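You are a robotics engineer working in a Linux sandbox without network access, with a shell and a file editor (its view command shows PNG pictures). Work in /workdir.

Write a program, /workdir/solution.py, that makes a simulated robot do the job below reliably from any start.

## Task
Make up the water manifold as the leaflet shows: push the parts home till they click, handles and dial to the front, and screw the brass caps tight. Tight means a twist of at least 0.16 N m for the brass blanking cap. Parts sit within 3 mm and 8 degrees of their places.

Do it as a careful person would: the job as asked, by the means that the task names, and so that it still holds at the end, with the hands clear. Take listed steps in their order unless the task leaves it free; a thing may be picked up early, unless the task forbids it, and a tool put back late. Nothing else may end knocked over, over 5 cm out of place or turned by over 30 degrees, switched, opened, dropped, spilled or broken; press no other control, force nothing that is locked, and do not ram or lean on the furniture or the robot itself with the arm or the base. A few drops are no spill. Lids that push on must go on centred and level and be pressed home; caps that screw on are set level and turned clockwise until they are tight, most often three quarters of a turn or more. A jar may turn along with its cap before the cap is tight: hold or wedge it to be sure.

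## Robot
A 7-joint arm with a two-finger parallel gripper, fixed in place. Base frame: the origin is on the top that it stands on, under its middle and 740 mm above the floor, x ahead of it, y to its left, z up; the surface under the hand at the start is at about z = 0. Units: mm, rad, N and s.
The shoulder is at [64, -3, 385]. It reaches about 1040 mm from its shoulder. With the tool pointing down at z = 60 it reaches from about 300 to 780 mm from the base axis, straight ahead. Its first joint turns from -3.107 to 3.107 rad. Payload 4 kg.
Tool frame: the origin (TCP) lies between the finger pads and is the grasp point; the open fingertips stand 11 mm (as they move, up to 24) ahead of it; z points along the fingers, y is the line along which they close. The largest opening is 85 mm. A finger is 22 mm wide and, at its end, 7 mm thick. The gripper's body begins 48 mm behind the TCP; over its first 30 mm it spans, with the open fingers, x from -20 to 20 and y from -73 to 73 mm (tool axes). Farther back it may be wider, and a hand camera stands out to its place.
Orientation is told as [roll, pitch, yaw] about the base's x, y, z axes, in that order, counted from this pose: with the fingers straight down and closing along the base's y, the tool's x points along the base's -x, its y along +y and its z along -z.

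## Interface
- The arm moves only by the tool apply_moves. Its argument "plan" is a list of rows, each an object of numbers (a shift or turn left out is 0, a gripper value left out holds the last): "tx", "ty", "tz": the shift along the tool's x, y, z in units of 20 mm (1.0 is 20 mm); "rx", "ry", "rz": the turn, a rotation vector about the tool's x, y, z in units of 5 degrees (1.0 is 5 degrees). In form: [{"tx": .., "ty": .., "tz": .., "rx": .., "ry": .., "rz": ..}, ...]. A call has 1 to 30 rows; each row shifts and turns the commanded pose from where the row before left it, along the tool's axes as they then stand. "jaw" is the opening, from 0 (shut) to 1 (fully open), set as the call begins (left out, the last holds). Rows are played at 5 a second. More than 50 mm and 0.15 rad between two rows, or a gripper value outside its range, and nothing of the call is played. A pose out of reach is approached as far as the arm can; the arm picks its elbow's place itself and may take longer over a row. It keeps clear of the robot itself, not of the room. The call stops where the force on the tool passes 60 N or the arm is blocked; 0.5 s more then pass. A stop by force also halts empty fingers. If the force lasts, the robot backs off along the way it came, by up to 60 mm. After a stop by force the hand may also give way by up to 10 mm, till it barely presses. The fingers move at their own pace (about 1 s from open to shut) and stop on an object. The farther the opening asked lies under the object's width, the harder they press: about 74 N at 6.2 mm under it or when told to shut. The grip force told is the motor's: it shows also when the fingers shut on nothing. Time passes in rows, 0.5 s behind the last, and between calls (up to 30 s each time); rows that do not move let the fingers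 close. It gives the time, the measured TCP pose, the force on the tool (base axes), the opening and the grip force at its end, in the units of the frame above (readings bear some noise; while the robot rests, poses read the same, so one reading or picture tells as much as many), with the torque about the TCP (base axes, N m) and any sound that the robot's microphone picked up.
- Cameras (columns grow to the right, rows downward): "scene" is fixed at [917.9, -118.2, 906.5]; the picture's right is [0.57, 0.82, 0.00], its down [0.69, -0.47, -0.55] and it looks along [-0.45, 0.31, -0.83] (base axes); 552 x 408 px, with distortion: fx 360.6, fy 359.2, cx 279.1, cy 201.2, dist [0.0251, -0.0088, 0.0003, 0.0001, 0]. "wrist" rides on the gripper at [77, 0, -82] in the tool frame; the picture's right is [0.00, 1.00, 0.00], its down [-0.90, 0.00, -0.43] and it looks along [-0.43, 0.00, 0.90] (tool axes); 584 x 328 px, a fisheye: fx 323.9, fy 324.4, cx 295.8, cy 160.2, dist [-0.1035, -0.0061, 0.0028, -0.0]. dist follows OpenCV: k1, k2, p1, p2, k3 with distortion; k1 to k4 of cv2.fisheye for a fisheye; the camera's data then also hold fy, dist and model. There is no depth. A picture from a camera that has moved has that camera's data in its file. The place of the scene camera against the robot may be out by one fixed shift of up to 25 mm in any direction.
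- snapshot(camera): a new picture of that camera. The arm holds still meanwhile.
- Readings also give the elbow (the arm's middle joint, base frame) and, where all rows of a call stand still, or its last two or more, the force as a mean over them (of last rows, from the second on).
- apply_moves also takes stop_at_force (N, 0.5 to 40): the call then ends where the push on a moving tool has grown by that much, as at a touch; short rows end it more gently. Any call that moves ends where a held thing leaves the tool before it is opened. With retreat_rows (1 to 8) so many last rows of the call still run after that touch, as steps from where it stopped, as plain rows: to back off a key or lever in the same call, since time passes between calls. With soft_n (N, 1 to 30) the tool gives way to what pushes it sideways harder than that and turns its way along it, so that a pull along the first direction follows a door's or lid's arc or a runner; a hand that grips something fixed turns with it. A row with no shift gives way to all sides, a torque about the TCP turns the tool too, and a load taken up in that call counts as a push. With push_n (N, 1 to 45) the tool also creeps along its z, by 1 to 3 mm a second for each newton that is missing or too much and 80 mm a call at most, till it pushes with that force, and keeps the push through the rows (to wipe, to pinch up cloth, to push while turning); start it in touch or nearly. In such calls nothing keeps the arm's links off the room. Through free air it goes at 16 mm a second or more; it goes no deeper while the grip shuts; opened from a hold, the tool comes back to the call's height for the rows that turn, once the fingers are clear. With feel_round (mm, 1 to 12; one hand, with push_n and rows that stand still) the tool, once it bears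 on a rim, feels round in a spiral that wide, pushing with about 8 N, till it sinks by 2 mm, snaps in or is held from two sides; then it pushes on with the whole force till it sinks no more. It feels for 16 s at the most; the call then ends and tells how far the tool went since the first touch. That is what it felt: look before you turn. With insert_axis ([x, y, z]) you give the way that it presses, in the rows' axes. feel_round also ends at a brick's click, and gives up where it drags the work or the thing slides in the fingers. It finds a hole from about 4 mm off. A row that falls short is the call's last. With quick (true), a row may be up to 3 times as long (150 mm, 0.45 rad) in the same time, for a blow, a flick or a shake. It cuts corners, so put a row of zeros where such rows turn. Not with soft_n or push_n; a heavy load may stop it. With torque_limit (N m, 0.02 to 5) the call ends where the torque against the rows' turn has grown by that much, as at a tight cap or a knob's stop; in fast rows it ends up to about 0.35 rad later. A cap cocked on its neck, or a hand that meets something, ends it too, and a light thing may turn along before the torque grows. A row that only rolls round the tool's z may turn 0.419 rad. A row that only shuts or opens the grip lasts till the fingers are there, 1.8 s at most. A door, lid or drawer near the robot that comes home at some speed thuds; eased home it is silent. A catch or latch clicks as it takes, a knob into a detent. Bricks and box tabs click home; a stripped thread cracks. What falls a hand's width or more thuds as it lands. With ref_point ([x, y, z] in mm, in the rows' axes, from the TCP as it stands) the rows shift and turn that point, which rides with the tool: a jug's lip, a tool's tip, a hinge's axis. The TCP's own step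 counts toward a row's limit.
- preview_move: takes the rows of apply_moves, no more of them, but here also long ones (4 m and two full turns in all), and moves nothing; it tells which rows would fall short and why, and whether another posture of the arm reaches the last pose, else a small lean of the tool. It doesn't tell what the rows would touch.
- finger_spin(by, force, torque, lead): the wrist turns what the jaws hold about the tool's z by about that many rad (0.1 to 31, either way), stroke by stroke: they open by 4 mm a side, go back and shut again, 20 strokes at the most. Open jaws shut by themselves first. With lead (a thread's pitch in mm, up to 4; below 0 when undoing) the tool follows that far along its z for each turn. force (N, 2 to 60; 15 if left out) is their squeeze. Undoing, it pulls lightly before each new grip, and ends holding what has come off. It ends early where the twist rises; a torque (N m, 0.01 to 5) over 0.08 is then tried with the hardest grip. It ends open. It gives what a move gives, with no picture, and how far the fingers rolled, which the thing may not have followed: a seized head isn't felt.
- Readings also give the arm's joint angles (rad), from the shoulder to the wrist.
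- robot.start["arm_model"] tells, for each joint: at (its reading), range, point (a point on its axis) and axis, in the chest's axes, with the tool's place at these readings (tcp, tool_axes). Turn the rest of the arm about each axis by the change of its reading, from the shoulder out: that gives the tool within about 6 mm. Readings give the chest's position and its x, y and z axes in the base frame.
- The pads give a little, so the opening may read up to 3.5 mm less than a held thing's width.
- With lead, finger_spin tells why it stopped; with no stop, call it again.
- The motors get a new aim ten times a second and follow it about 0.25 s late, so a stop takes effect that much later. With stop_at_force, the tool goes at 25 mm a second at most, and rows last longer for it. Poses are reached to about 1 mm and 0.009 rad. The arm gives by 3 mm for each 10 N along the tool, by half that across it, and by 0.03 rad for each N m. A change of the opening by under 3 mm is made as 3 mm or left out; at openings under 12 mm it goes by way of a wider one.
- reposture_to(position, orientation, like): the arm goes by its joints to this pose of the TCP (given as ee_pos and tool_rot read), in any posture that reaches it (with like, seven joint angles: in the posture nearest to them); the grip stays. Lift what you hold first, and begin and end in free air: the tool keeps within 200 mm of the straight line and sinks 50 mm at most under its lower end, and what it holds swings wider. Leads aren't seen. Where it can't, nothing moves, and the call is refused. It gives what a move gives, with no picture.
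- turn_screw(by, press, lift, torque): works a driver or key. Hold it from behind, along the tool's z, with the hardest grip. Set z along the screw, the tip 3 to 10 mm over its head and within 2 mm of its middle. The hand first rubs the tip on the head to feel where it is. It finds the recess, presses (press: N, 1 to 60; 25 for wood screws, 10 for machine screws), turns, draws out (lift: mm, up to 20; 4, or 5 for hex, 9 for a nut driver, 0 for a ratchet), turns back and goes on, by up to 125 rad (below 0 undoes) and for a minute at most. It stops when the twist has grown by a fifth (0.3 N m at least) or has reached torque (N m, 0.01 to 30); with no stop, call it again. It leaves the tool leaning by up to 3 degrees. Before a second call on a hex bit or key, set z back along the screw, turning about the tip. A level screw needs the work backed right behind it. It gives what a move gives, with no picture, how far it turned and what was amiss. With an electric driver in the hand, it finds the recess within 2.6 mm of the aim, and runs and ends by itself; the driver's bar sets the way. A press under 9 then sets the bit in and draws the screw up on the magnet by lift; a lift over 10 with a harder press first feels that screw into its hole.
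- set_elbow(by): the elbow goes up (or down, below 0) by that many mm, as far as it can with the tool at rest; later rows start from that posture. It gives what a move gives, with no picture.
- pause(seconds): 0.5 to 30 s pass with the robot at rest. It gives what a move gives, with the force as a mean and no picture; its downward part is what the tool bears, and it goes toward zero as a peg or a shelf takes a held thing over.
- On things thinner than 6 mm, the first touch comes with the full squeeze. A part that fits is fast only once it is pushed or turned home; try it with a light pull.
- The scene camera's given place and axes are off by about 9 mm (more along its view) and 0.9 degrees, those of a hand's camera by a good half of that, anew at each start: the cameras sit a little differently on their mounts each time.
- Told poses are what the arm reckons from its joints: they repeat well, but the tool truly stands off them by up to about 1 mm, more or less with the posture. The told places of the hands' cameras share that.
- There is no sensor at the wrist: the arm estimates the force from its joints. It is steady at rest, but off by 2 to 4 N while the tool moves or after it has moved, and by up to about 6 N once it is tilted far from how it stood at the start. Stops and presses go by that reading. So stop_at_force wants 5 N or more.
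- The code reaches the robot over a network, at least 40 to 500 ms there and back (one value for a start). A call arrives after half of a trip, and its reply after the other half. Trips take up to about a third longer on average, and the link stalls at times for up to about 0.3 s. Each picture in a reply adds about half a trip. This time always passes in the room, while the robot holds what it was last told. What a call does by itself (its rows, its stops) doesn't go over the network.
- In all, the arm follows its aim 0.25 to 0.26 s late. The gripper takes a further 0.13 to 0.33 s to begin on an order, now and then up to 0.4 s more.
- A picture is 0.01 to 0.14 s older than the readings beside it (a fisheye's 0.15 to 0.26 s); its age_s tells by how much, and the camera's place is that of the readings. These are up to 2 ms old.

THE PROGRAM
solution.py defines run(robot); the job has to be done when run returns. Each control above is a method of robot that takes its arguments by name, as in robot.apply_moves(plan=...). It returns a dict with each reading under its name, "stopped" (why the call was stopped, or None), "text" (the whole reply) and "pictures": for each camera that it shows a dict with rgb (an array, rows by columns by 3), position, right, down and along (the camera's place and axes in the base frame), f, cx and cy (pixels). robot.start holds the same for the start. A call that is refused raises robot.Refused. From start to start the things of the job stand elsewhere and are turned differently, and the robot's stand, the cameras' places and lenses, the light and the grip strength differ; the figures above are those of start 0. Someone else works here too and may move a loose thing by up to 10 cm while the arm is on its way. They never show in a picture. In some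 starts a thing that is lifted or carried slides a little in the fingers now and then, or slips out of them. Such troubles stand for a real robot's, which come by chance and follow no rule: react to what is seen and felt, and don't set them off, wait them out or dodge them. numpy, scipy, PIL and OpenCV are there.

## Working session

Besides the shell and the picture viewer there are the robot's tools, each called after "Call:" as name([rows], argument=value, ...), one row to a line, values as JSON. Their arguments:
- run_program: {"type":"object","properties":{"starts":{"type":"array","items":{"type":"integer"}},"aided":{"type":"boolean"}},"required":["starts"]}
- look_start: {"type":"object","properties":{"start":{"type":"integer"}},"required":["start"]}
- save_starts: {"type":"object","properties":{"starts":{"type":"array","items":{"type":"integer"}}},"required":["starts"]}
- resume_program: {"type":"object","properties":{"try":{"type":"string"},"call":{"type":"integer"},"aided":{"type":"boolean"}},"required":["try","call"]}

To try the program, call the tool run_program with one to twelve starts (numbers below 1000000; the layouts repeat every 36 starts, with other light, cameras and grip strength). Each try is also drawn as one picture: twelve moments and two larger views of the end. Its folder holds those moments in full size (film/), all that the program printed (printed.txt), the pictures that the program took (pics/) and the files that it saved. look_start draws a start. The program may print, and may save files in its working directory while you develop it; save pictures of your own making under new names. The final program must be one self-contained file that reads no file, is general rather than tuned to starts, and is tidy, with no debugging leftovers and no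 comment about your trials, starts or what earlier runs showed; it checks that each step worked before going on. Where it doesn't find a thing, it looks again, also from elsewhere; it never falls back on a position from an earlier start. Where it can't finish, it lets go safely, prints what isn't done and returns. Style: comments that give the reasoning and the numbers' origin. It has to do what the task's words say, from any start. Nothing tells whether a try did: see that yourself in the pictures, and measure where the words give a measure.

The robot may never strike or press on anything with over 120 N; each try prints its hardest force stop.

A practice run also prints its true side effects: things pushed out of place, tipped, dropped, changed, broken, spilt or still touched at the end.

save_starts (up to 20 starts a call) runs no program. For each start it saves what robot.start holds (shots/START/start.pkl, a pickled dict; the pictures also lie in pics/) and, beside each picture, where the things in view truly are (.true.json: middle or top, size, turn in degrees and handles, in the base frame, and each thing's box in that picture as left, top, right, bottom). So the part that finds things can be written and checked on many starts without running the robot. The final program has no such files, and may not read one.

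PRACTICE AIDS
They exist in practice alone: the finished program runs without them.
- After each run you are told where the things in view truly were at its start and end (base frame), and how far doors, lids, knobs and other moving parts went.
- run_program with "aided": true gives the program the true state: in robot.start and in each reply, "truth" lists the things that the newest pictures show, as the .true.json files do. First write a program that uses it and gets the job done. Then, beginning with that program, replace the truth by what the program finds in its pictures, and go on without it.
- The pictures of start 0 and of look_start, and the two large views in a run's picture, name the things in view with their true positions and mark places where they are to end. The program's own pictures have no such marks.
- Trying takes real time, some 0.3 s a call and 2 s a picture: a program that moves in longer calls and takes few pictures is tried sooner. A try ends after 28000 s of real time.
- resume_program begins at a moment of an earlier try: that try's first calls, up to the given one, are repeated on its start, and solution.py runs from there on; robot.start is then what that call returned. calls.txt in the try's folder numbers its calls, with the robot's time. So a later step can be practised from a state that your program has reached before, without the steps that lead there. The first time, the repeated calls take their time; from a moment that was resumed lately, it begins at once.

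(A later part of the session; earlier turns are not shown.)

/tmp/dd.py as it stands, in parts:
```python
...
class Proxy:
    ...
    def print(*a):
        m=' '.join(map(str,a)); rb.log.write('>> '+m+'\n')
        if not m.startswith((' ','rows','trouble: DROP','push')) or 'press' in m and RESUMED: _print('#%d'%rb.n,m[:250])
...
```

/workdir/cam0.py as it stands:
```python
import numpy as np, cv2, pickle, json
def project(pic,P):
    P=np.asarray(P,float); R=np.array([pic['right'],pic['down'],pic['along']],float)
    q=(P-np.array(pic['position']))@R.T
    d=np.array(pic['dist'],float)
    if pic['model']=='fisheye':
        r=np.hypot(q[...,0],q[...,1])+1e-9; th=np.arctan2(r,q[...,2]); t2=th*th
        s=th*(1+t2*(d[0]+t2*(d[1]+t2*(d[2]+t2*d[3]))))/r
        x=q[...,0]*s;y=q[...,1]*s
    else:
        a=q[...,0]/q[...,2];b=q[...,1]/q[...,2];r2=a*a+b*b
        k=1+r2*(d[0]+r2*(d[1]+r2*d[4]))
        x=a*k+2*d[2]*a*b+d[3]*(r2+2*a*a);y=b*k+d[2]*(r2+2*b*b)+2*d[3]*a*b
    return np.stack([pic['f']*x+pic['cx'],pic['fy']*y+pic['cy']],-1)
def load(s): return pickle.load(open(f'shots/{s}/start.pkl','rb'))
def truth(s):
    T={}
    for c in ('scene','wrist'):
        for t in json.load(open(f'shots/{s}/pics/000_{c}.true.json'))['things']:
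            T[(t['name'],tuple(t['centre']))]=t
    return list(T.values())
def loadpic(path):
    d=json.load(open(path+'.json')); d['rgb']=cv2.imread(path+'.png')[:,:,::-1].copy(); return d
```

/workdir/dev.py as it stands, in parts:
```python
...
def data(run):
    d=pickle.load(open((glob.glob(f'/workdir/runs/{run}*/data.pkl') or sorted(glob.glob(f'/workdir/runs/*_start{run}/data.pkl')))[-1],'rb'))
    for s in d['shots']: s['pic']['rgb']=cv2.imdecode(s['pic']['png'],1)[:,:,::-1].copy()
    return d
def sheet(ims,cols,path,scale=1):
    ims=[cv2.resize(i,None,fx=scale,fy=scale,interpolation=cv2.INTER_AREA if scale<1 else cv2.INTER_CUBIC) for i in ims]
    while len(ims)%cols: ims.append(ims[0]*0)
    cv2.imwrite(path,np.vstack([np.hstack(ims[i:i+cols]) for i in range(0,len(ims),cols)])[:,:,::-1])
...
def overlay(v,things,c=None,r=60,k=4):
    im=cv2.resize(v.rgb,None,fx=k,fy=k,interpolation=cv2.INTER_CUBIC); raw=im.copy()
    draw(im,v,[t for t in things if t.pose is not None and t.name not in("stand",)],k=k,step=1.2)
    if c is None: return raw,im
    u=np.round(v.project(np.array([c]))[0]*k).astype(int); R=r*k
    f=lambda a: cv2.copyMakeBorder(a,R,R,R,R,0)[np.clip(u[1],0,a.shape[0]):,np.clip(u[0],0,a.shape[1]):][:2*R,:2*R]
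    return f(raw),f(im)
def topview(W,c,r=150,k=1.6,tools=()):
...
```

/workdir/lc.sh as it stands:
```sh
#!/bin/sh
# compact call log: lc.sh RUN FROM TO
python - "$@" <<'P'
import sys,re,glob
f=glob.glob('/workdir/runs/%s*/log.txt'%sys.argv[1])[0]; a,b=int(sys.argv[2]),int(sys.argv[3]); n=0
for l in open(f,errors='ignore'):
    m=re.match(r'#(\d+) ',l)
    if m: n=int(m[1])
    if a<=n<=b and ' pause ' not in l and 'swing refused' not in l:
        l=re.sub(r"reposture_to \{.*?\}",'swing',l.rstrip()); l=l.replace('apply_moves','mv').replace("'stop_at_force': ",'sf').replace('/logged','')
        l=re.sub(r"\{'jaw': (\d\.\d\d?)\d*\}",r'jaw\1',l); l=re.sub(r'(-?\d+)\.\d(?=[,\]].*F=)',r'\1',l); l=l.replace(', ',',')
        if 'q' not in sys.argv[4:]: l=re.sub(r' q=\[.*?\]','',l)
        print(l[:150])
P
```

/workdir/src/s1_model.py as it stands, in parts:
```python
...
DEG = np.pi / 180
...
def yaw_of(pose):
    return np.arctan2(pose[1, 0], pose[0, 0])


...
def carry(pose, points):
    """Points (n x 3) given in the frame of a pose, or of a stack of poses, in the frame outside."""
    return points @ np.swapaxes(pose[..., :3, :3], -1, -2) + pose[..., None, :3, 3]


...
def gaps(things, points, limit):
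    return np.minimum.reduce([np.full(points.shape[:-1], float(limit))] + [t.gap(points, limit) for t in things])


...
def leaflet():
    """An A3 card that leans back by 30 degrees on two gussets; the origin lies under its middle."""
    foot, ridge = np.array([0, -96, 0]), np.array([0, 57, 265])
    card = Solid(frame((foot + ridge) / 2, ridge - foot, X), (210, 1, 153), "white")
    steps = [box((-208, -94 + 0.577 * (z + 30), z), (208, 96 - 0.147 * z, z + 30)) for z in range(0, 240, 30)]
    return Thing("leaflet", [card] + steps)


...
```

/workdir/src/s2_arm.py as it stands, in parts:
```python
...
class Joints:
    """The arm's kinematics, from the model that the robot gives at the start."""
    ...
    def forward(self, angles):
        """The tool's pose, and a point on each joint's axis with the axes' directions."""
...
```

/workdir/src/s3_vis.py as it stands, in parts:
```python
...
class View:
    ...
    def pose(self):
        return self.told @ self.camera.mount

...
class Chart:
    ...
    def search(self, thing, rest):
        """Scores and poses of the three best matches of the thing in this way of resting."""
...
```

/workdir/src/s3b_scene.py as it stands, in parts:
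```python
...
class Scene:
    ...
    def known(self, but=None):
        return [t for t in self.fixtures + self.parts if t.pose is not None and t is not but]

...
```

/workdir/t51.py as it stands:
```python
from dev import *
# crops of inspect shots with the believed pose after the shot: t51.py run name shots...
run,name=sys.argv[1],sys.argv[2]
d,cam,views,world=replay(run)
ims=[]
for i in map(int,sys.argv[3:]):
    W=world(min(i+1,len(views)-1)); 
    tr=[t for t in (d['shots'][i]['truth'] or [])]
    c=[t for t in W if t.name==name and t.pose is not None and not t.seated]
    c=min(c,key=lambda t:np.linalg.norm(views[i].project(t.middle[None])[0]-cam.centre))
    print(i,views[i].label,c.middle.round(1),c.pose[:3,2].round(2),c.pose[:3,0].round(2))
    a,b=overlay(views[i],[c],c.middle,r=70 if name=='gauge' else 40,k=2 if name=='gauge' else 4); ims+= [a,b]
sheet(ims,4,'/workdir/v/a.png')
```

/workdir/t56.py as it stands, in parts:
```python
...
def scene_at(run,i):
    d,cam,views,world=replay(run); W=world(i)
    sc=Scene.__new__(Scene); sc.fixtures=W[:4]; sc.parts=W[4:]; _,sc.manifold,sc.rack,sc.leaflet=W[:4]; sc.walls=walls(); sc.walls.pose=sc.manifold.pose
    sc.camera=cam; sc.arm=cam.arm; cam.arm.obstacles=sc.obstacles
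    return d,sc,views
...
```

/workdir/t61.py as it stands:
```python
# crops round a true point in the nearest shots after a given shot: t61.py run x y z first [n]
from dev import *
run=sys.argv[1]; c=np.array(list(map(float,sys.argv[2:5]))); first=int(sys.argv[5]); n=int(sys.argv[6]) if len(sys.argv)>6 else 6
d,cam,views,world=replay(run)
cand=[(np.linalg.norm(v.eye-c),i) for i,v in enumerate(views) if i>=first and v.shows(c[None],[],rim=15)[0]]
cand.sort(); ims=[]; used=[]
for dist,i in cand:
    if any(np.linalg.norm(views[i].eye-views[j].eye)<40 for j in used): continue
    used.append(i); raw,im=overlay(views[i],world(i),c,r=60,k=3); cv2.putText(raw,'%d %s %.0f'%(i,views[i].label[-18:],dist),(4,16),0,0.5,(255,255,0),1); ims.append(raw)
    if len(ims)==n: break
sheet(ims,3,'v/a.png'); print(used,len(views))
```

View /workdir/v/a.png

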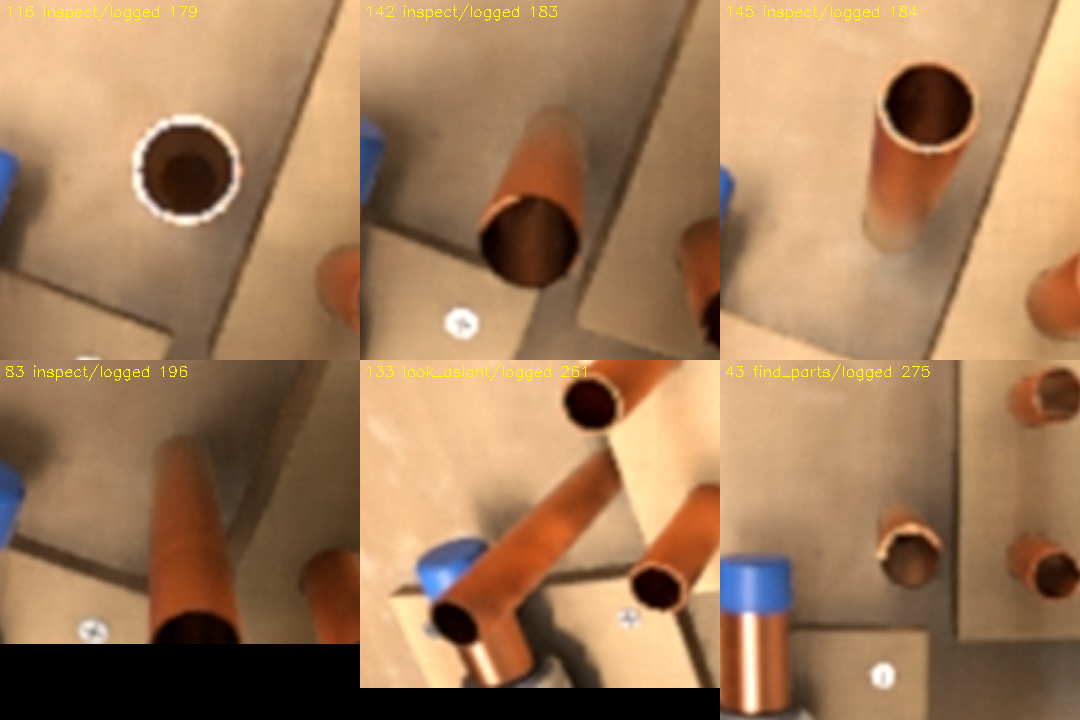

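```bash
cd /workdir && export OMP_NUM_THREADS=1 OPENBLAS_NUM_THREADS=1 && python t61.py 057_start41 467 -122 7 10 3 && cp v/a.png v/b1.png && python t61.py 057_start68 395 -431 18 60 3 && cp v/a.png v/b2.png && ./lc.sh 057_start65 380 440 | grep -v "swing" | tail -42
```

```text
[20, 11, 10] 22
[124, 128, 125] 131
#382 snapshot 41 pick
#383 926.0 mv16 {sf9} p=[246,94,36] F=[1.9,0.8,-0.2] w=60.9
#384 927.7 mv4 {sf9} p=[242,96,27] F=[2.3,0.1,-1.1] w=60.9
#385 930.0 mv1 jaw0.0 p=[242,96,27] F=[2.3,0.0,-1.0] w=41.7
#386 932.0 mv6 {sf25} p=[242,96,56] F=[0.2,0.4,-3.8] w=41.7
#387 933.2 mv1  p=[242,96,73] F=[1.0,-1.3,-2.4] w=41.7
#389 937.6 mv1 jaw0.78 p=[321,188,76] F=[-1.3,-1.5,-2.3] w=66.9
>> trouble: DROPPED red valve at [321. 188.  77.]
#390 939.1 mv1 jaw0.94 p=[321,188,76] F=[-1.4,-2.1,-2.1] w=80.1
#391 940.5 mv3  p=[320,188,126] F=[1.4,0.3,-1.4] w=80.1
#392 941.6 mv1  p=[321,188,144] F=[0.0,0.7,-1.6] w=80.1
#393 942.9 mv1 jaw1.0 p=[321,188,143] F=[0.2,1.0,-1.6] w=84.9
#396 snapshot 42 find_parts
#399 snapshot 43 inspect
#402 snapshot 44 side_looks
#405 snapshot 45 side_looks
>>   sides red valve [(0.93,[-3.7,-0.7,-0.9],0.19),(1.06,[-9.7,-0.3,-3.7],0.41)] [319.1 144.8  24.5]
#406 986.0 mv1 jaw0.55 p=[358,189,117] F=[-0.7,-0.2,-0.5] w=46.8
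#410 snapshot 46 pick
#411 1004.5 mv16 {sf9} p=[329,154,49] F=[0.0,1.2,1.8] w=46.8
#412 1006.2 mv4 {sf9} p=[332,151,38] F=[-0.6,1.0,2.3] w=46.8
#413 1008.0 mv1 jaw0.0 p=[332,151,38] F=[-0.6,1.1,2.6] w=26.4
#414 1010.0 mv6 {sf25} p=[333,151,68] F=[-0.6,0.3,-0.7] w=26.4
#418 1024.8 mv9 {sf7} p=[394,378,43] F=[-0.8,0.6,0.8] w=26.4  stopped in row 9: the force on the tool changed by as much as was asked; the commanded p
#419 1026.6 mv1 jaw0.46 p=[394,377,43] F=[-0.5,0.5,0.7] w=39.9
#420 1028.0 mv3  p=[393,378,103] F=[1.8,-0.1,-1.1] w=39.9
#421 1030.0 mv1 jaw1.0 p=[393,377,103] F=[1.0,-0.4,-0.7] w=85.2
#424 snapshot 47 inspect
#425 1045.1 mv1 jaw0.71 p=[360,362,127] F=[-1.1,1.6,0.7] w=61.2
#428 snapshot 48 pick
#429 1058.5 mv16 {sf9} p=[381,357,34] F=[-0.9,0.8,0.8] w=61.2
#430 1060.1 mv4 {sf9} p=[387,362,26] F=[-1.0,0.6,-0.4] w=61.2
#431 1062.1 mv1 jaw0.0 p=[387,362,26] F=[-1.2,0.3,0.1] w=32.1
#432 1063.5 mv1 jaw0.71 p=[387,362,26] F=[-1.0,0.4,-0.5] w=61.5
#433 1064.9 mv3  p=[337,332,94] F=[-0.2,1.2,-0.9] w=61.5
>> trouble: the jaws closed to 32 mm,which is not the red valve
#434 1066.3 mv3  p=[337,333,144] F=[0.1,-0.4,-1.3] w=61.5
#435 1067.9 mv1 jaw1.0 p=[337,333,144] F=[0.0,-0.5,-1.3] w=85.2
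#438 snapshot 49 inspect
#439 1081.1 mv1 jaw0.71 p=[364,363,127] F=[-0.4,-0.1,-1.4] w=61.2
```

```bash
cd /workdir && export OMP_NUM_THREADS=1 OPENBLAS_NUM_THREADS=1 && python t51.py 057_start65 "red valve" 44 45 47 48 && python - <<'E'
import cv2,numpy as np
a,b,c=[cv2.imread('/workdir/v/'+n) for n in ('b1.png','b2.png','a.png')]
c=cv2.resize(c,(1080,540)); cv2.imwrite('/workdir/v/a.png',np.vstack([a,b,c]))
E
```

```text
44 side_looks/logged [325.7 142.2  14.1] [-0.99  0.15  0.  ] [-0.15 -0.99  0.05]
45 side_looks/logged [319.1 144.8  24.5] [-0.88  0.23  0.41] [-0.23 -0.97  0.07]
47 inspect/logged [398.7 368.7  14.1] [-0.87 -0.5   0.  ] [ 0.5  -0.87  0.05]
48 pick/logged [398.7 368.7  14.1] [-0.87 -0.5   0.  ] [ 0.5  -0.87  0.05]
```

View /workdir/v/a.png

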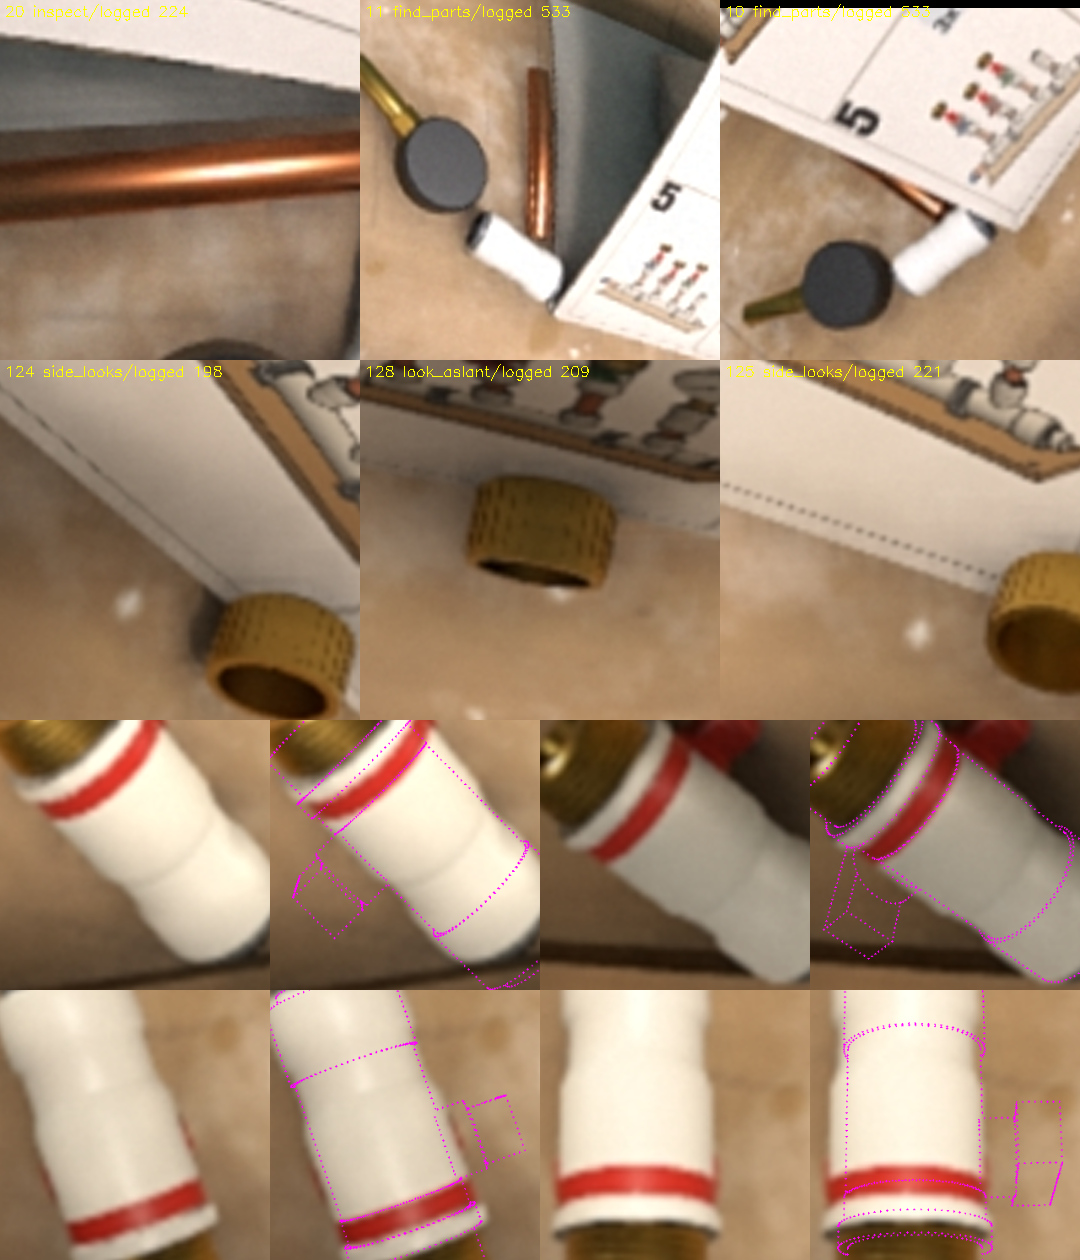

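```bash
cd /workdir && ./lc.sh 057_start68 800 930 | cut -c1-130 | tail -60; grep -a "^>> *push\|^>>  *sides" runs/057_start68/log.txt | tail -8
```

```text
#857 1978.1 mv2  p=[233,-179,396] F=[-0.1,-3.0,0.0] w=85.2
#859 snapshot 116 find_parts
#860 1986.8 swing p=[334,-663,381] F=[-2.9,-1.4,0.1] w=85.2
#862 snapshot 117 find_parts
#864 1992.7 swing p=[172,-478,430] F=[-0.8,-1.7,-0.1] w=85.2
#866 1994.8 swing p=[133,-360,425] F=[-1.8,-3.0,0.3] w=85.2
#868 1996.5 swing p=[127,-301,413] F=[-1.8,-1.6,-0.4] w=85.2
>> rows instead of a swing [-1.65,-0.14,0.12,2.07,-0.47,1.1,1.5] [-1.84,-0.26,0.0,2.21,-0.48,1.12,1.53]
#870 1998.8 mv3  p=[128,-243,395] F=[0.7,-2.0,1.3] w=85.2
#872 snapshot 118 find_parts
#873 2005.6 swing p=[119,-724,378] F=[-2.2,-1.2,0.6] w=85.2
#875 snapshot 119 find_parts
#877 2011.6 swing p=[252,-409,429] F=[-1.5,-1.1,-1.2] w=85.2
#879 2013.9 swing p=[251,-234,420] F=[-0.5,-2.6,-1.1] w=85.2
>> rows instead of a swing [-1.32,-0.05,-0.05,1.93,-0.39,1.27,1.39] [-1.23,-0.18,-0.03,2.08,-0.37,1.31,1.38]
#882 2017.2 mv3  p=[234,-150,406] F=[-0.3,-1.9,-1.0] w=85.2
>> rows instead of a swing [-1.84,-0.21,-0.5,2.07,-0.44,1.38,1.53] [-1.14,-0.32,0.0,2.24,-0.35,1.36,1.37]
#884 2018.9 mv3  p=[208,-71,388] F=[-0.4,-1.6,-1.2] w=85.2
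#886 snapshot 120 find_parts
#887 2026.5 swing p=[340,-457,130] F=[-1.6,-2.1,0.0] w=85.2
#889 snapshot 121 inspect
#890 2031.0 swing p=[300,-483,124] F=[-0.8,-0.3,-1.5] w=85.2
#891 2032.0 mv1  p=[301,-483,106] F=[-0.5,0.3,-0.2] w=85.2
#893 snapshot 122 look_aslant
#894 2040.0 swing p=[356,-527,115] F=[0.6,-1.7,-1.3] w=85.2
#896 snapshot 123 side_looks
#897 2048.2 swing p=[357,-411,116] F=[-1.0,-3.4,0.6] w=85.2
#899 snapshot 124 side_looks
>>   sides cap [(1.2,[-0.8,-2.1,-2.7],0.19),(1.46,[-4.4,-1.2,-3.3],0.45)] [ 383.1 -469.8   16.8]
>>   cap end False 18 facing 0.49 rough 0.041
>>   cap end False 18 facing 0.73 rough 0.094
#900 2072.8 swing p=[333,-463,124] F=[-0.6,-0.5,-1.0] w=85.2
#902 snapshot 125 side_looks
>>   cap end False 18 facing 0.59 rough 0.048
#903 2077.7 swing p=[365,-490,132] F=[-0.5,0.0,-0.6] w=85.2
#905 snapshot 126 side_looks
>> push cap [ 353. -500.   31.] [ 369. -452.   31.]
#906 2092.1 mv1 jaw0.0 p=[365,-489,132] F=[-0.6,-1.1,-1.4] w=0.0
#907 2095.2 swing p=[353,-499,60] F=[0.1,-0.6,-0.9] w=0.0
#908 2098.0 mv10 {sf7} p=[353,-501,31] F=[-2.0,-2.1,1.3] w=0.0
#909 2101.1 mv11 {sf9} p=[368,-452,32] F=[-2.0,-3.2,-1.0] w=0.0
#910 2102.3 mv2  p=[369,-452,62] F=[-0.9,-0.3,-3.3] w=0.0
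#911 2104.9 mv1 jaw1.0 p=[369,-453,61] F=[-1.1,-0.3,-3.3] w=85.2
#912 2106.8 swing p=[348,-464,131] F=[-0.3,-0.7,-1.2] w=85.2
#914 snapshot 127 inspect
#915 2112.9 swing p=[393,-443,132] F=[-1.9,-0.9,-1.1] w=85.2
#917 snapshot 128 look_aslant
#918 2118.2 mv1  p=[392,-443,150] F=[-0.7,-1.3,-0.4] w=85.2
#919 2121.0 swing p=[203,-470,396] F=[-1.6,-1.1,-1.4] w=85.2
#921 snapshot 129 find_parts
#922 2126.6 swing p=[451,-599,381] F=[-0.6,-1.2,1.2] w=85.2
#924 snapshot 130 find_parts
>> trouble: no place from which to look
>> trouble: no place from which to look
>> trouble: no place from which to look
>> trouble: no place from which to look
>> trouble: no place from which to look
>> trouble: no place from which to look
>> trouble: no place from which to look
>> not done: cap,cap,cap,gauge
>>   sides short pipe [(1.43, [0.3, 0.8, -2.0], -0.01), (1.45, [0.2, 0.7, -1.9], -0.01)] [ 307.2 -268.8    5.3]
>>   sides short pipe [(1.47, [-0.0, 0.3, -1.7], 0.01), (1.47, [0.1, 0.2, -1.7], 0.0)] [ 386.3 -207.6    6. ]
>>   sides cap [(1.2, [-0.8, -2.1, -2.7], 0.19), (1.46, [-4.4, -1.2, -3.3], 0.45)] [ 383.1 -469.8   16.8]
>> push cap [ 353. -500.   31.] [ 369. -452.   31.]
```

```bash
cd /workdir && grep -a -B3 "trouble: the arm was blocked\|trouble: the force on" runs/057_start53/log.txt runs/057_start47/log.txt -h | sed -e "s/'position.*'like'/like/" | cut -c1-330; python - <<'E'
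from dev import *
d=data('057_start65')
for i in (44,47,49):
    print([(t['name'],t['centre'],t['yaw'],t.get('tilt'),t.get('size')) for t in d['shots'][i]['truth'] or [] if 'red' in t['name']])
print(d['shots'][47]['truth'][0])
E
```

```text
#161 360.6 pause {'seconds': 0.5} p=[72.7, 226.9, 360.0] F=[0.2, 0.1, 0.3] w=85.1 q=[1.2, -0.3, -0.0, 2.3, -0.2, 1.0, -0.6]  
#162 snapshot 36 find_parts/logged
#163 367.1 reposture_to {like: [-2.2522455128515726, 0.6267207161762154, 0.0, 1.424772108857836, 0.2118403884452449, 1.523162239309734, -0.661211439017098]} p=[154.1, -12.2, 371.3] F=[-0.3, -1.7, 1.2] w=85.1 q=[-0.2, 0.0, 0.3, 2.2, -0.1, 1.6, -0.3]  the arm was blocked (arm near the robot's body); the commanded pose is now the m
>> trouble: the arm was blocked (arm near the robot's body); the commanded pose is now the measured one
--
#632 1439.8 pause {'seconds': 0.5} p=[42.1, -341.0, 304.7] F=[0.4, 0.4, 0.5] w=85.1 q=[-1.4, 0.5, -0.0, 1.6, 0.2, 1.5, -0.8]  
#633 snapshot 174 find_parts/logged
#634 1446.6 reposture_to {like: [0.8621277055872367, 0.7149586031079488, -0.3459297117941012, 2.360405617395514, -1.2574402069347317, -0.6047846478547996, 0.3740105825390592]} p=[394.8, 198.5, 116.3] F=[-1.5, -6.9, 6.1] w=85.8 q=[0.3, 0.7, -0.3, 2.3, -0.7, -0.2, 0.1]  the force on the tool passed its limit at 88 N (the readings 
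>> trouble: the force on the tool passed its limit at 88 N (the readings are from after the stop); the commanded pose is now the measured one
--
#1368 2953.3 pause {'seconds': 0.5} p=[-17.1, -177.3, 391.8] F=[-0.2, -2.1, -0.3] w=85.1 q=[-1.9, -0.3, -0.2, 2.2, 0.1, 1.2, -0.9]  
#1369 snapshot 378 find_parts/logged
#1370 2957.3 reposture_to {like: [1.2079716470609592, 0.40293371140335704, -0.34941215409281295, 1.5640362842892237, -0.008221565437824294, 0.9857454244372583, -1.0369147390422429]} p=[-18.0, -267.0, 384.8] F=[-1.8, -2.2, -0.6] w=85.1 q=[-1.9, -0.3, 0.0, 2.2, -0.0, 0.9, -0.6]  the arm was blocked (arm near the robot's body); the
>> trouble: the arm was blocked (arm near the robot's body); the commanded pose is now the measured one
--
#1457 3175.5 reposture_to {like: [0.22876936170567144, 0.4216094754162094, 0.0, 2.3182781500236342, -0.9190264855827674, 0.4808641379537786, 1.930954313760795]} p=[348.1, 184.8, 193.7] F=[-1.3, 1.6, 0.5] w=85.1 q=[0.2, 0.4, -0.0, 2.3, -0.9, 0.5, 1.9]  
#1458 3176.8 reposture_to {like: [0.326109636315142, 0.4327153631083479, 0.0, 2.3223768635448367, -1.0409787969236461, 0.45818408094802754, 2.087439147717016]} p=[339.2, 220.6, 193.1] F=[-1.3, 0.4, -1.1] w=85.1 q=[0.3, 0.4, -0.0, 2.3, -1.0, 0.4, 2.1]  
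#1459 3182.8 reposture_to {like: [0.9315241430652316, 0.7091741066996833, 0.703391236215043, 2.377901224242648, 1.5351742314843557, -0.8453796976125425, -0.4325892067849698]} p=[416.0, 164.9, 121.9] F=[4.9, -6.1, 1.8] w=85.5 q=[0.5, 0.6, 0.2, 2.3, 1.1, -0.2, 0.6]  the arm was blocked (hand on something outside); the commanded po
>> trouble: the arm was blocked (hand on something outside); the commanded pose is now the measured one
--
#389 786.5 pause {'seconds': 0.5} p=[657.7, 344.4, 383.7] F=[-2.2, 1.1, 1.0] w=85.3 q=[0.7, 0.8, 0.0, 0.9, 0.4, 1.2, -1.7]  
#390 snapshot 103 find_parts/logged
#391 794.9 reposture_to {like: [-2.1606541060723092, -0.10555108251940226, 0.0, 2.331804116374808, 0.4988021353544956, 1.445027648310817, -2.3724321989011212]} p=[66.9, -102.4, 383.1] F=[-2.2, -0.4, 0.5] w=85.3 q=[-1.1, 0.1, 0.1, 2.1, 0.1, 1.6, -2.3]  the arm was blocked (arm near the robot's body); the commanded pose is now the
>> trouble: the arm was blocked (arm near the robot's body); the commanded pose is now the measured one
[]
[]
[]Traceback (most recent call last):
  File "<stdin>", line 5, in <module>
IndexError: list index out of range
```

```bash
cd /workdir && cat > t62.py <<'E'
import re,glob,numpy as np,ast
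np.set_printoptions(precision=2,suppress=True,linewidth=170)
rows=[]
for f in glob.glob('runs/05[67]*/log.txt'):
    q0=None
    for l in open(f,errors='ignore'):
        m=re.search(r' q=(\[.*?\])(.*)',l)
        if not m: continue
        q=np.array(ast.literal_eval(m[1]))
        if 'reposture_to' in l and q0 is not None and not m[2].strip():
            a=ast.literal_eval(re.search(r'reposture_to (\{.*?\})',l)[1]); like=np.array(a['like'])
            rows.append((np.abs(like-q).max(),f[5:-8],l.split()[0],q0,like,q,a['position']))
        q0=q
d=np.array([r[0] for r in rows]); print(len(d),[(t,int((d>t).sum())) for t in (.07,.1,.15,.2,.3,.5,1)])
rows.sort(key=lambda r:-r[0])
for r in rows[:14]+rows[20:200:15]: print('%.2f'%r[0],r[1],r[2],r[3],r[4],r[5],np.round(r[6]))
E
python t62.py
```

```text
6193 [(0.07, 899), (0.1, 168), (0.15, 54), (0.2, 20), (0.3, 1), (0.5, 0), (1, 0)]
0.31 056_start123 #360 [ 0.5  1.1  1.   1.9  1.  -0.6 -0.8] [ 0.49  1.14  1.02  1.91  0.2   0.04 -0.09] [ 0.5  1.1  1.   1.9  0.5  0.  -0.4] [ 578. -297.  186.]
0.30 057_start56 #656 [-0.9  0.  -0.   2.3 -0.3  0.8 -0.2] [-0.25  0.    0.    2.33  0.13  0.8   1.73] [-0.5  0.  -0.3  2.3  0.1  0.8  1.7] [281. -84. 282.]
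0.30 057_start56 #682 [-1.3  0.2  0.   2.3 -0.6  0.9  1.1] [-0.25  0.    0.    2.33  0.13  0.8   1.73] [-0.5  0.  -0.3  2.3  0.1  0.8  1.7] [281. -84. 282.]
0.30 057_start47 #7 [ 0.   0.   0.   1.5 -0.   1.1  0. ] [ 0.52 -0.04  0.    2.14 -0.01  0.59  0.02] [ 0.3 -0.  -0.3  2.1 -0.   0.6  0. ] [395. 195. 366.]
0.30 057_start47 #1378 [ 0.   0.2  0.   1.8 -0.1  0.7  0.2] [-2.11  0.04  0.    2.27  0.36  1.1   0.06] [-1.9  0.   0.3  2.3  0.3  1.1  0.1] [-115. -106.  309.]
0.30 056_start123 #218 [ 1.1  0.5 -0.3  1.7 -0.1  1.3 -0.5] [-1.84  0.05  0.    2.35  0.43  1.13 -0.57] [-1.6  0.   0.3  2.4  0.4  1.1 -0.6] [ -87. -102.  305.]
0.30 057_start38 #571 [ 0.4 -0.1  0.   2.1  0.3  1.1 -0.2] [-0.14 -0.01  0.    2.01  0.01  0.7  -0.03] [ 0.1 -0.   0.3  2.   0.   0.7 -0. ] [469. -61. 396.]
0.30 057_start53 #213 [-2.3  0.4  0.1  1.9  0.4  1.4 -1.7] [ 0.06  0.02  0.    1.98  0.48  1.21 -1.81] [-0.2  0.  -0.3  2.   0.5  1.2 -1.8] [ 354. -114.  396.]
0.29 057_start53 #292 [ 0.3  0.6 -0.   2.4 -1.5  0.4  2.7] [-0.07  0.74 -0.67  2.35 -0.84 -0.04  2.01] [-0.1  0.7 -0.7  2.3 -1.1 -0.   2.3] [326. 254. 139.]
0.28 057_start50 #479 [ 0.3  0.2 -0.   2.2  0.5  0.8 -0.4] [-0.28 -0.01  0.    2.39 -0.06  0.57 -1.7 ] [-0.  -0.   0.2  2.4 -0.   0.6 -1.7] [323. -65. 275.]
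0.25 057_start36 #7 [ 0.   0.   0.   1.5 -0.   1.1  0. ] [ 0.55 -0.01  0.    2.12  0.01  0.59 -0.02] [ 0.3 -0.  -0.2  2.1  0.   0.6 -0. ] [400. 207. 366.]
0.23 056_start114 #554 [0.1 0.2 0.  2.  0.2 0.9 0.3] [-0.93  0.04  0.    2.41 -0.8   0.74  0.57] [-0.7  0.   0.2  2.4 -0.8  0.8  0.6] [ 332. -113.  295.]
0.22 056_start118 #773 [-0.8  0.3  0.   2.2 -0.4  1.   1.3] [ 0.32 -0.04  0.    2.39  0.23  0.82  1.45] [ 0.1 -0.  -0.2  2.4  0.2  0.8  1.5] [268.  14. 280.]
0.22 057_start47 #226 [ 1.  -0.2 -0.   2.1  0.   1.1 -0.2] [ 0.08 -0.03  0.    2.05  0.07  1.21 -0.26] [ 0.3 -0.   0.2  2.1  0.1  1.2 -0.3] [303.   0. 362.]
0.20 057_start56 #665 [-1.1  0.2  0.   2.3 -0.5  1.   2.4] [0.11 0.03 0.   2.38 0.4  0.8  1.18] [-0.   0.  -0.2  2.4  0.4  0.8  1.2] [281. -63. 275.]
0.19 056_start118 #11 [-0.1 -0.1  0.   2.2 -0.2  0.9  0. ] [-0.29 -0.04  0.    1.68 -0.06  1.06  0.14] [-0.1 -0.   0.1  1.7 -0.1  1.1  0.1] [ 477. -105.  504.]
0.15 057_start53 #422 [ 0.2  0.   0.   2.1  0.3  1.3 -1. ] [ 1.08  0.08 -0.35  1.98 -0.17  0.9  -0.85] [ 1.   0.1 -0.5  2.  -0.2  0.9 -0.9] [ 69. 368. 360.]
0.13 056_start145 #956 [ 0.4  0.1 -0.1  2.3  0.4  0.9 -0.6] [-0.23  0.11  0.    2.27 -0.12  0.91  1.08] [-0.1  0.1  0.1  2.3 -0.1  0.9  1.1] [278. -21. 272.]
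0.12 057_start38 #45 [ 1.1  0.2 -0.3  1.8 -0.   0.7  0.2] [ 0.92 -0.06  0.    2.06  0.03  0.7  -0.06] [ 0.8 -0.1 -0.1  2.1  0.   0.7 -0. ] [300. 311. 396.]
0.12 056_start123 #761 [-1.2  0.  -0.3  2.3 -0.1  1.1  1.6] [-1.18 -0.12 -0.14  2.24 -0.27  1.18  1.7 ] [-1.3 -0.1 -0.2  2.2 -0.3  1.2  1.7] [ 212. -108.  340.]
0.11 057_start44 #1294 [-0.7  0.3 -0.   1.5 -0.2  0.9  0.7] [-0.91  0.   -0.    1.83 -0.12  0.97  0.65] [-0.8 -0.   0.1  1.8 -0.1  1.   0.6] [ 335. -302.  434.]
0.11 057_start47 #1070 [ 0.8  0.6  0.3  2.4 -1.6  0.5  2.4] [ 1.2   0.75  0.71  2.38  1.35 -0.74 -0.69] [ 1.1  0.7  0.6  2.4  1.3 -0.7 -0.7] [297. 307. 122.]
0.10 057_start50 #581 [ 0.4  0.9  0.3  2.2  1.8 -0.8 -0.4] [ 0.69  0.97  0.7   2.18  1.81 -1.06 -0.49] [ 0.6  0.9  0.6  2.2  1.8 -1.  -0.5] [337. 193.  79.]
0.10 057_start68 #676 [-1.5  1.1 -0.3  1.7 -1.7 -0.8  1.1] [-1.68  1.15 -0.7   1.62 -1.66 -1.04  1.26] [-1.7  1.1 -0.6  1.6 -1.7 -1.   1.3] [  94. -562.   60.]
0.10 057_start44 #213 [-0.5  0.7 -0.   1.8 -0.4  0.6  1.3] [-1.   -0.07  0.    2.06 -0.49  1.02  1.42] [-0.9 -0.1  0.1  2.1 -0.5  1.   1.4] [ 332. -192.  396.]
0.10 057_start44 #700 [-2.3  0.6  0.1  2.4  0.6  0.8 -2. ] [-1.84  0.47  0.    2.2   0.25  0.88 -1.57] [-1.8  0.5  0.1  2.2  0.2  0.9 -1.5] [ -54. -194.  200.]
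```

```bash
cd /workdir && export OMP_NUM_THREADS=1 OPENBLAS_NUM_THREADS=1 && cat > t63.py <<'E'
import re,glob,ast
from dev import *
rows=[]
for f in glob.glob('runs/057*/log.txt'):
    q0=None; st=pickle.load(open(f.replace('log.txt','data.pkl'),'rb'))['start']; J=Joints(st)
    for l in open(f,errors='ignore'):
        m=re.search(r' q=(\[.*?\])(.*)',l)
        if not m: continue
        q=np.array(ast.literal_eval(m[1]))
        if 'reposture_to' in l and q0 is not None:
            a=ast.literal_eval(re.search(r'reposture_to (\{.*?\})',l)[1]); like=np.array(a['like'])
            P=np.array([J.forward(x)[0][:3,3] for x in np.linspace(q0,like,13)])
            u=P[-1]-P[0]; t=np.clip((P-P[0])@u/(u@u+1e-9),0,1); off=np.linalg.norm(P-P[0]-t[:,None]*u,axis=1).max(); sink=min(P[0,2],P[-1,2])-P[:,2].min()
            rows.append((np.abs(like-q).max() if not m[2].strip() else 9,off,sink,np.abs(like-q0).max(),f[5:-8],l.split()[0],like))
        q0=q
R=np.array([r[:4] for r in rows])
rows.sort(key=lambda r:-r[0])
for r in rows[:26]: print('%.2f off %.0f sink %.0f dq %.1f'%r[:4],*r[4:])
for lo,hi in ((0,.6),(.6,1),(1,1.5),(1.5,2),(2,3),(3,9)):
    m=(R[:,3]>lo)&(R[:,3]<=hi); print(lo,hi,m.sum(),(R[m,0]>.12).sum(),'off',np.percentile(R[m,1],[50,95,100]),'sink',np.percentile(R[m,2],[50,95,100]))
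for lo,hi in ((0,100),(100,150),(150,180),(180,200),(200,900)):
    m=(R[:,1]>lo)&(R[:,1]<=hi); print('off',lo,hi,m.sum(),(R[m,0]>.12).sum())
for lo,hi in ((-1,20),(20,35),(35,50),(50,900)):
    m=(R[:,2]>lo)&(R[:,2]<=hi); print('sink',lo,hi,m.sum(),(R[m,0]>.12).sum())
E
python t63.py; grep -ac "swing refused" runs/057*/log.txt | tr '\n' ' '
```

```text
9.00 off 30 sink 0 dq 0.8 057_start56 #545 [-0.95  0.64  0.    1.74  0.02  1.29  0.03]
9.00 off 520 sink 0 dq 2.9 057_start47 #391 [-2.16 -0.11  0.    2.33  0.5   1.45 -2.37]
9.00 off 0 sink 0 dq 0.1 057_start68 #371 [-0.04  1.09  1.05  1.88  2.04 -1.4  -1.37]
9.00 off 120 sink 12 dq 1.7 057_start68 #601 [-1.94  0.61 -0.35  2.07 -0.59  0.59  0.81]
9.00 off 31 sink 0 dq 0.7 057_start59 #175 [-0.28  0.86  0.    1.45  0.03  1.09  0.08]
9.00 off 411 sink 0 dq 3.5 057_start53 #163 [-2.25  0.63  0.    1.42  0.21  1.52 -0.66]
9.00 off 301 sink 0 dq 2.3 057_start53 #634 [ 0.86  0.71 -0.35  2.36 -1.26 -0.6   0.37]
9.00 off 398 sink 0 dq 3.1 057_start53 #1370 [ 1.21  0.4  -0.35  1.56 -0.01  0.99 -1.04]
9.00 off 147 sink 0 dq 2.5 057_start53 #1459 [ 0.93  0.71  0.7   2.38  1.54 -0.85 -0.43]
0.30 off 4 sink 0 dq 1.9 057_start56 #656 [-0.25  0.    0.    2.33  0.13  0.8   1.73]
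0.30 off 21 sink 6 dq 1.1 057_start56 #682 [-0.25  0.    0.    2.33  0.13  0.8   1.73]
0.30 off 31 sink 0 dq 0.6 057_start47 #7 [ 0.52 -0.04  0.    2.14 -0.01  0.59  0.02]
0.30 off 262 sink 1 dq 2.1 057_start47 #1378 [-2.11  0.04  0.    2.27  0.36  1.1   0.06]
0.30 off 20 sink 1 dq 0.5 057_start38 #571 [-0.14 -0.01  0.    2.01  0.01  0.7  -0.03]
0.30 off 201 sink 0 dq 2.4 057_start53 #213 [ 0.06  0.02  0.    1.98  0.48  1.21 -1.81]
0.29 off 28 sink 14 dq 0.7 057_start53 #292 [-0.07  0.74 -0.67  2.35 -0.84 -0.04  2.01]
0.28 off 10 sink 6 dq 1.3 057_start50 #479 [-0.28 -0.01  0.    2.39 -0.06  0.57 -1.7 ]
0.25 off 32 sink 0 dq 0.6 057_start36 #7 [ 0.55 -0.01  0.    2.12  0.01  0.59 -0.02]
0.22 off 31 sink 0 dq 0.9 057_start47 #226 [ 0.08 -0.03  0.    2.05  0.07  1.21 -0.26]
0.21 off 62 sink 0 dq 1.1 057_start44 #503 [ 0.07  0.   -0.01  1.94  0.18  1.3  -0.98]
0.21 off 48 sink 17 dq 1.2 057_start56 #691 [0.11 0.03 0.   2.38 0.4  0.8  1.18]
0.21 off 85 sink 0 dq 0.9 057_start47 #1369 [-0.01  0.02  0.    2.    0.08  1.21 -0.17]
0.20 off 14 sink 0 dq 0.5 057_start38 #362 [-0.47 -0.02 -0.    1.86 -0.29  1.17  0.81]
0.20 off 48 sink 17 dq 1.2 057_start56 #665 [0.11 0.03 0.   2.38 0.4  0.8  1.18]
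0.20 off 5 sink 1 dq 0.7 057_start56 #669 [-0.48  0.07  0.    2.3   0.    0.77  0.51]
0.20 off 418 sink 0 dq 2.6 057_start47 #1106 [-2.39  0.08  0.    1.95 -0.03  1.29  1.15]
0 0.6 1226 16 off [ 5.25 29.6  62.19] sink [ 0.    1.59 18.77]
0.6 1 826 16 off [ 29.75  84.65 191.19] sink [ 0.    7.79 27.36]
1 1.5 620 15 off [ 58.76 179.34 333.99] sink [ 0.   18.22 55.68]
1.5 2 369 12 off [133.2  272.08 445.8 ] sink [ 0.   28.06 53.17]
2 3 204 11 off [228.56 536.77 610.49] sink [ 0.   33.27 47.33]
3 9 63 2 off [179.98 569.94 627.24] sink [ 1.11 43.52 46.82]
off 0 100 2689 48
off 100 150 233 5
off 150 180 96 1
off 180 200 54 1
off 200 900 236 17
sink -1 20 3202 70
sink 20 35 67 2
sink 35 50 35 0
sink 50 900 4 0
runs/057_start36/log.txt:5 runs/057_start38/log.txt:23 runs/057_start41/log.txt:12 runs/057_start44/log.txt:162 runs/057_start47/log.txt:55 runs/057_start50/log.txt:7 runs/057_start53/log.txt:63 runs/057_start56/log.txt:12 runs/057_start59/log.txt:13 runs/057_start62/log.txt:6 runs/057_start65/log.txt:2 runs/057_start68/log.txt:70 
```

```bash
cd /workdir && export OMP_NUM_THREADS=1 OPENBLAS_NUM_THREADS=1 && grep -ah "^>>  *sides\|^>> push" runs/057*/log.txt | cut -c1-170; cat > t64.py <<'E'
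from t56 import *
ims=[]
for run,i,name in (('057_start41',21,'long pipe'),('057_start68',127,'cap')):
    d,sc,views=scene_at(run,i); c=[t for t in sc.parts if t.name==name and not t.seated][0]
    print(c.middle,c.pose[:3,2],(np.linalg.inv(sc.leaflet.pose)@c.pose@c.bounds.pose)[:3,3],gaps(sc.known(but=c),carry(c.pose,c.skin),30).min(), sc.leaflet.pose[:2,3],yaw_of(sc.leaflet.pose)/DEG)
    ims.append(topview(sc.known(),c.middle,r=150,k=1.6))
    ims.append(cv2.resize(overlay(views[11 if i==21 else 129],sc.known(),c.middle,r=80,k=3)[1],(480,480)))
sheet(ims,2,'v/a.png')
E
python t64.py
```

```text
>> push long pipe [ 552. -105.   30.] [504. -90.  30.]
>> push long pipe [ 395. -125.   30.] [ 440. -103.   30.]
>> push long pipe [ 395. -125.   30.] [ 440. -103.   30.]
>>   sides long pipe [(1.18, [0.6, 0.3, -1.4], 0.19), (1.42, [0.8, 1.1, -2.5], 0.33)] [227.5 108.1  20.8]
>>   sides short pipe [(1.61, [-0.0, -0.0, -1.2], 0.01), (1.61, [0.1, -0.2, -1.2], 0.01)] [472.   40.7   6.6]
>> push red valve [ 426. -275.   43.] [ 440. -323.   43.]
>>   sides gauge [(1.63, [0.0, 0.0, -0.2], -0.04), (1.64, [0.1, -0.0, -0.6], -0.04), (0.6, [0.5, 0.1, -2.9], 0.02), (0.6, [0.5, 0.1, -3.9], 0.04)] [ 354.5 -103.     9.5]
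>>   sides long pipe [(1.25, [0.5, -1.0, 7.5], -0.09), (1.24, [0.5, -1.1, 7.3], -0.09)] [510.1  74.5  10.5]
>>   sides red valve [(0.93, [-3.7, -0.7, -0.9], 0.19), (1.06, [-9.7, -0.3, -3.7], 0.41)] [319.1 144.8  24.5]
>>   sides short pipe [(1.43, [0.3, 0.8, -2.0], -0.01), (1.45, [0.2, 0.7, -1.9], -0.01)] [ 307.2 -268.8    5.3]
>>   sides short pipe [(1.47, [-0.0, 0.3, -1.7], 0.01), (1.47, [0.1, 0.2, -1.7], 0.0)] [ 386.3 -207.6    6. ]
>>   sides cap [(1.2, [-0.8, -2.1, -2.7], 0.19), (1.46, [-4.4, -1.2, -3.3], 0.45)] [ 383.1 -469.8   16.8]
>> push cap [ 353. -500.   31.] [ 369. -452.   31.]
[ 467.91 -122.83    7.5 ] [1.   0.09 0.  ] [-222.8   -22.75    7.5 ] 2.7428669279620514 [ 501.78 -344.21] -87.13448498082647
[ 383.12 -469.85   16.81] [ 0.88 -0.13 -0.45] [102.36 -96.04  16.81] -0.882722279032277 [ 492.04 -381.32] -97.72128713015633
```

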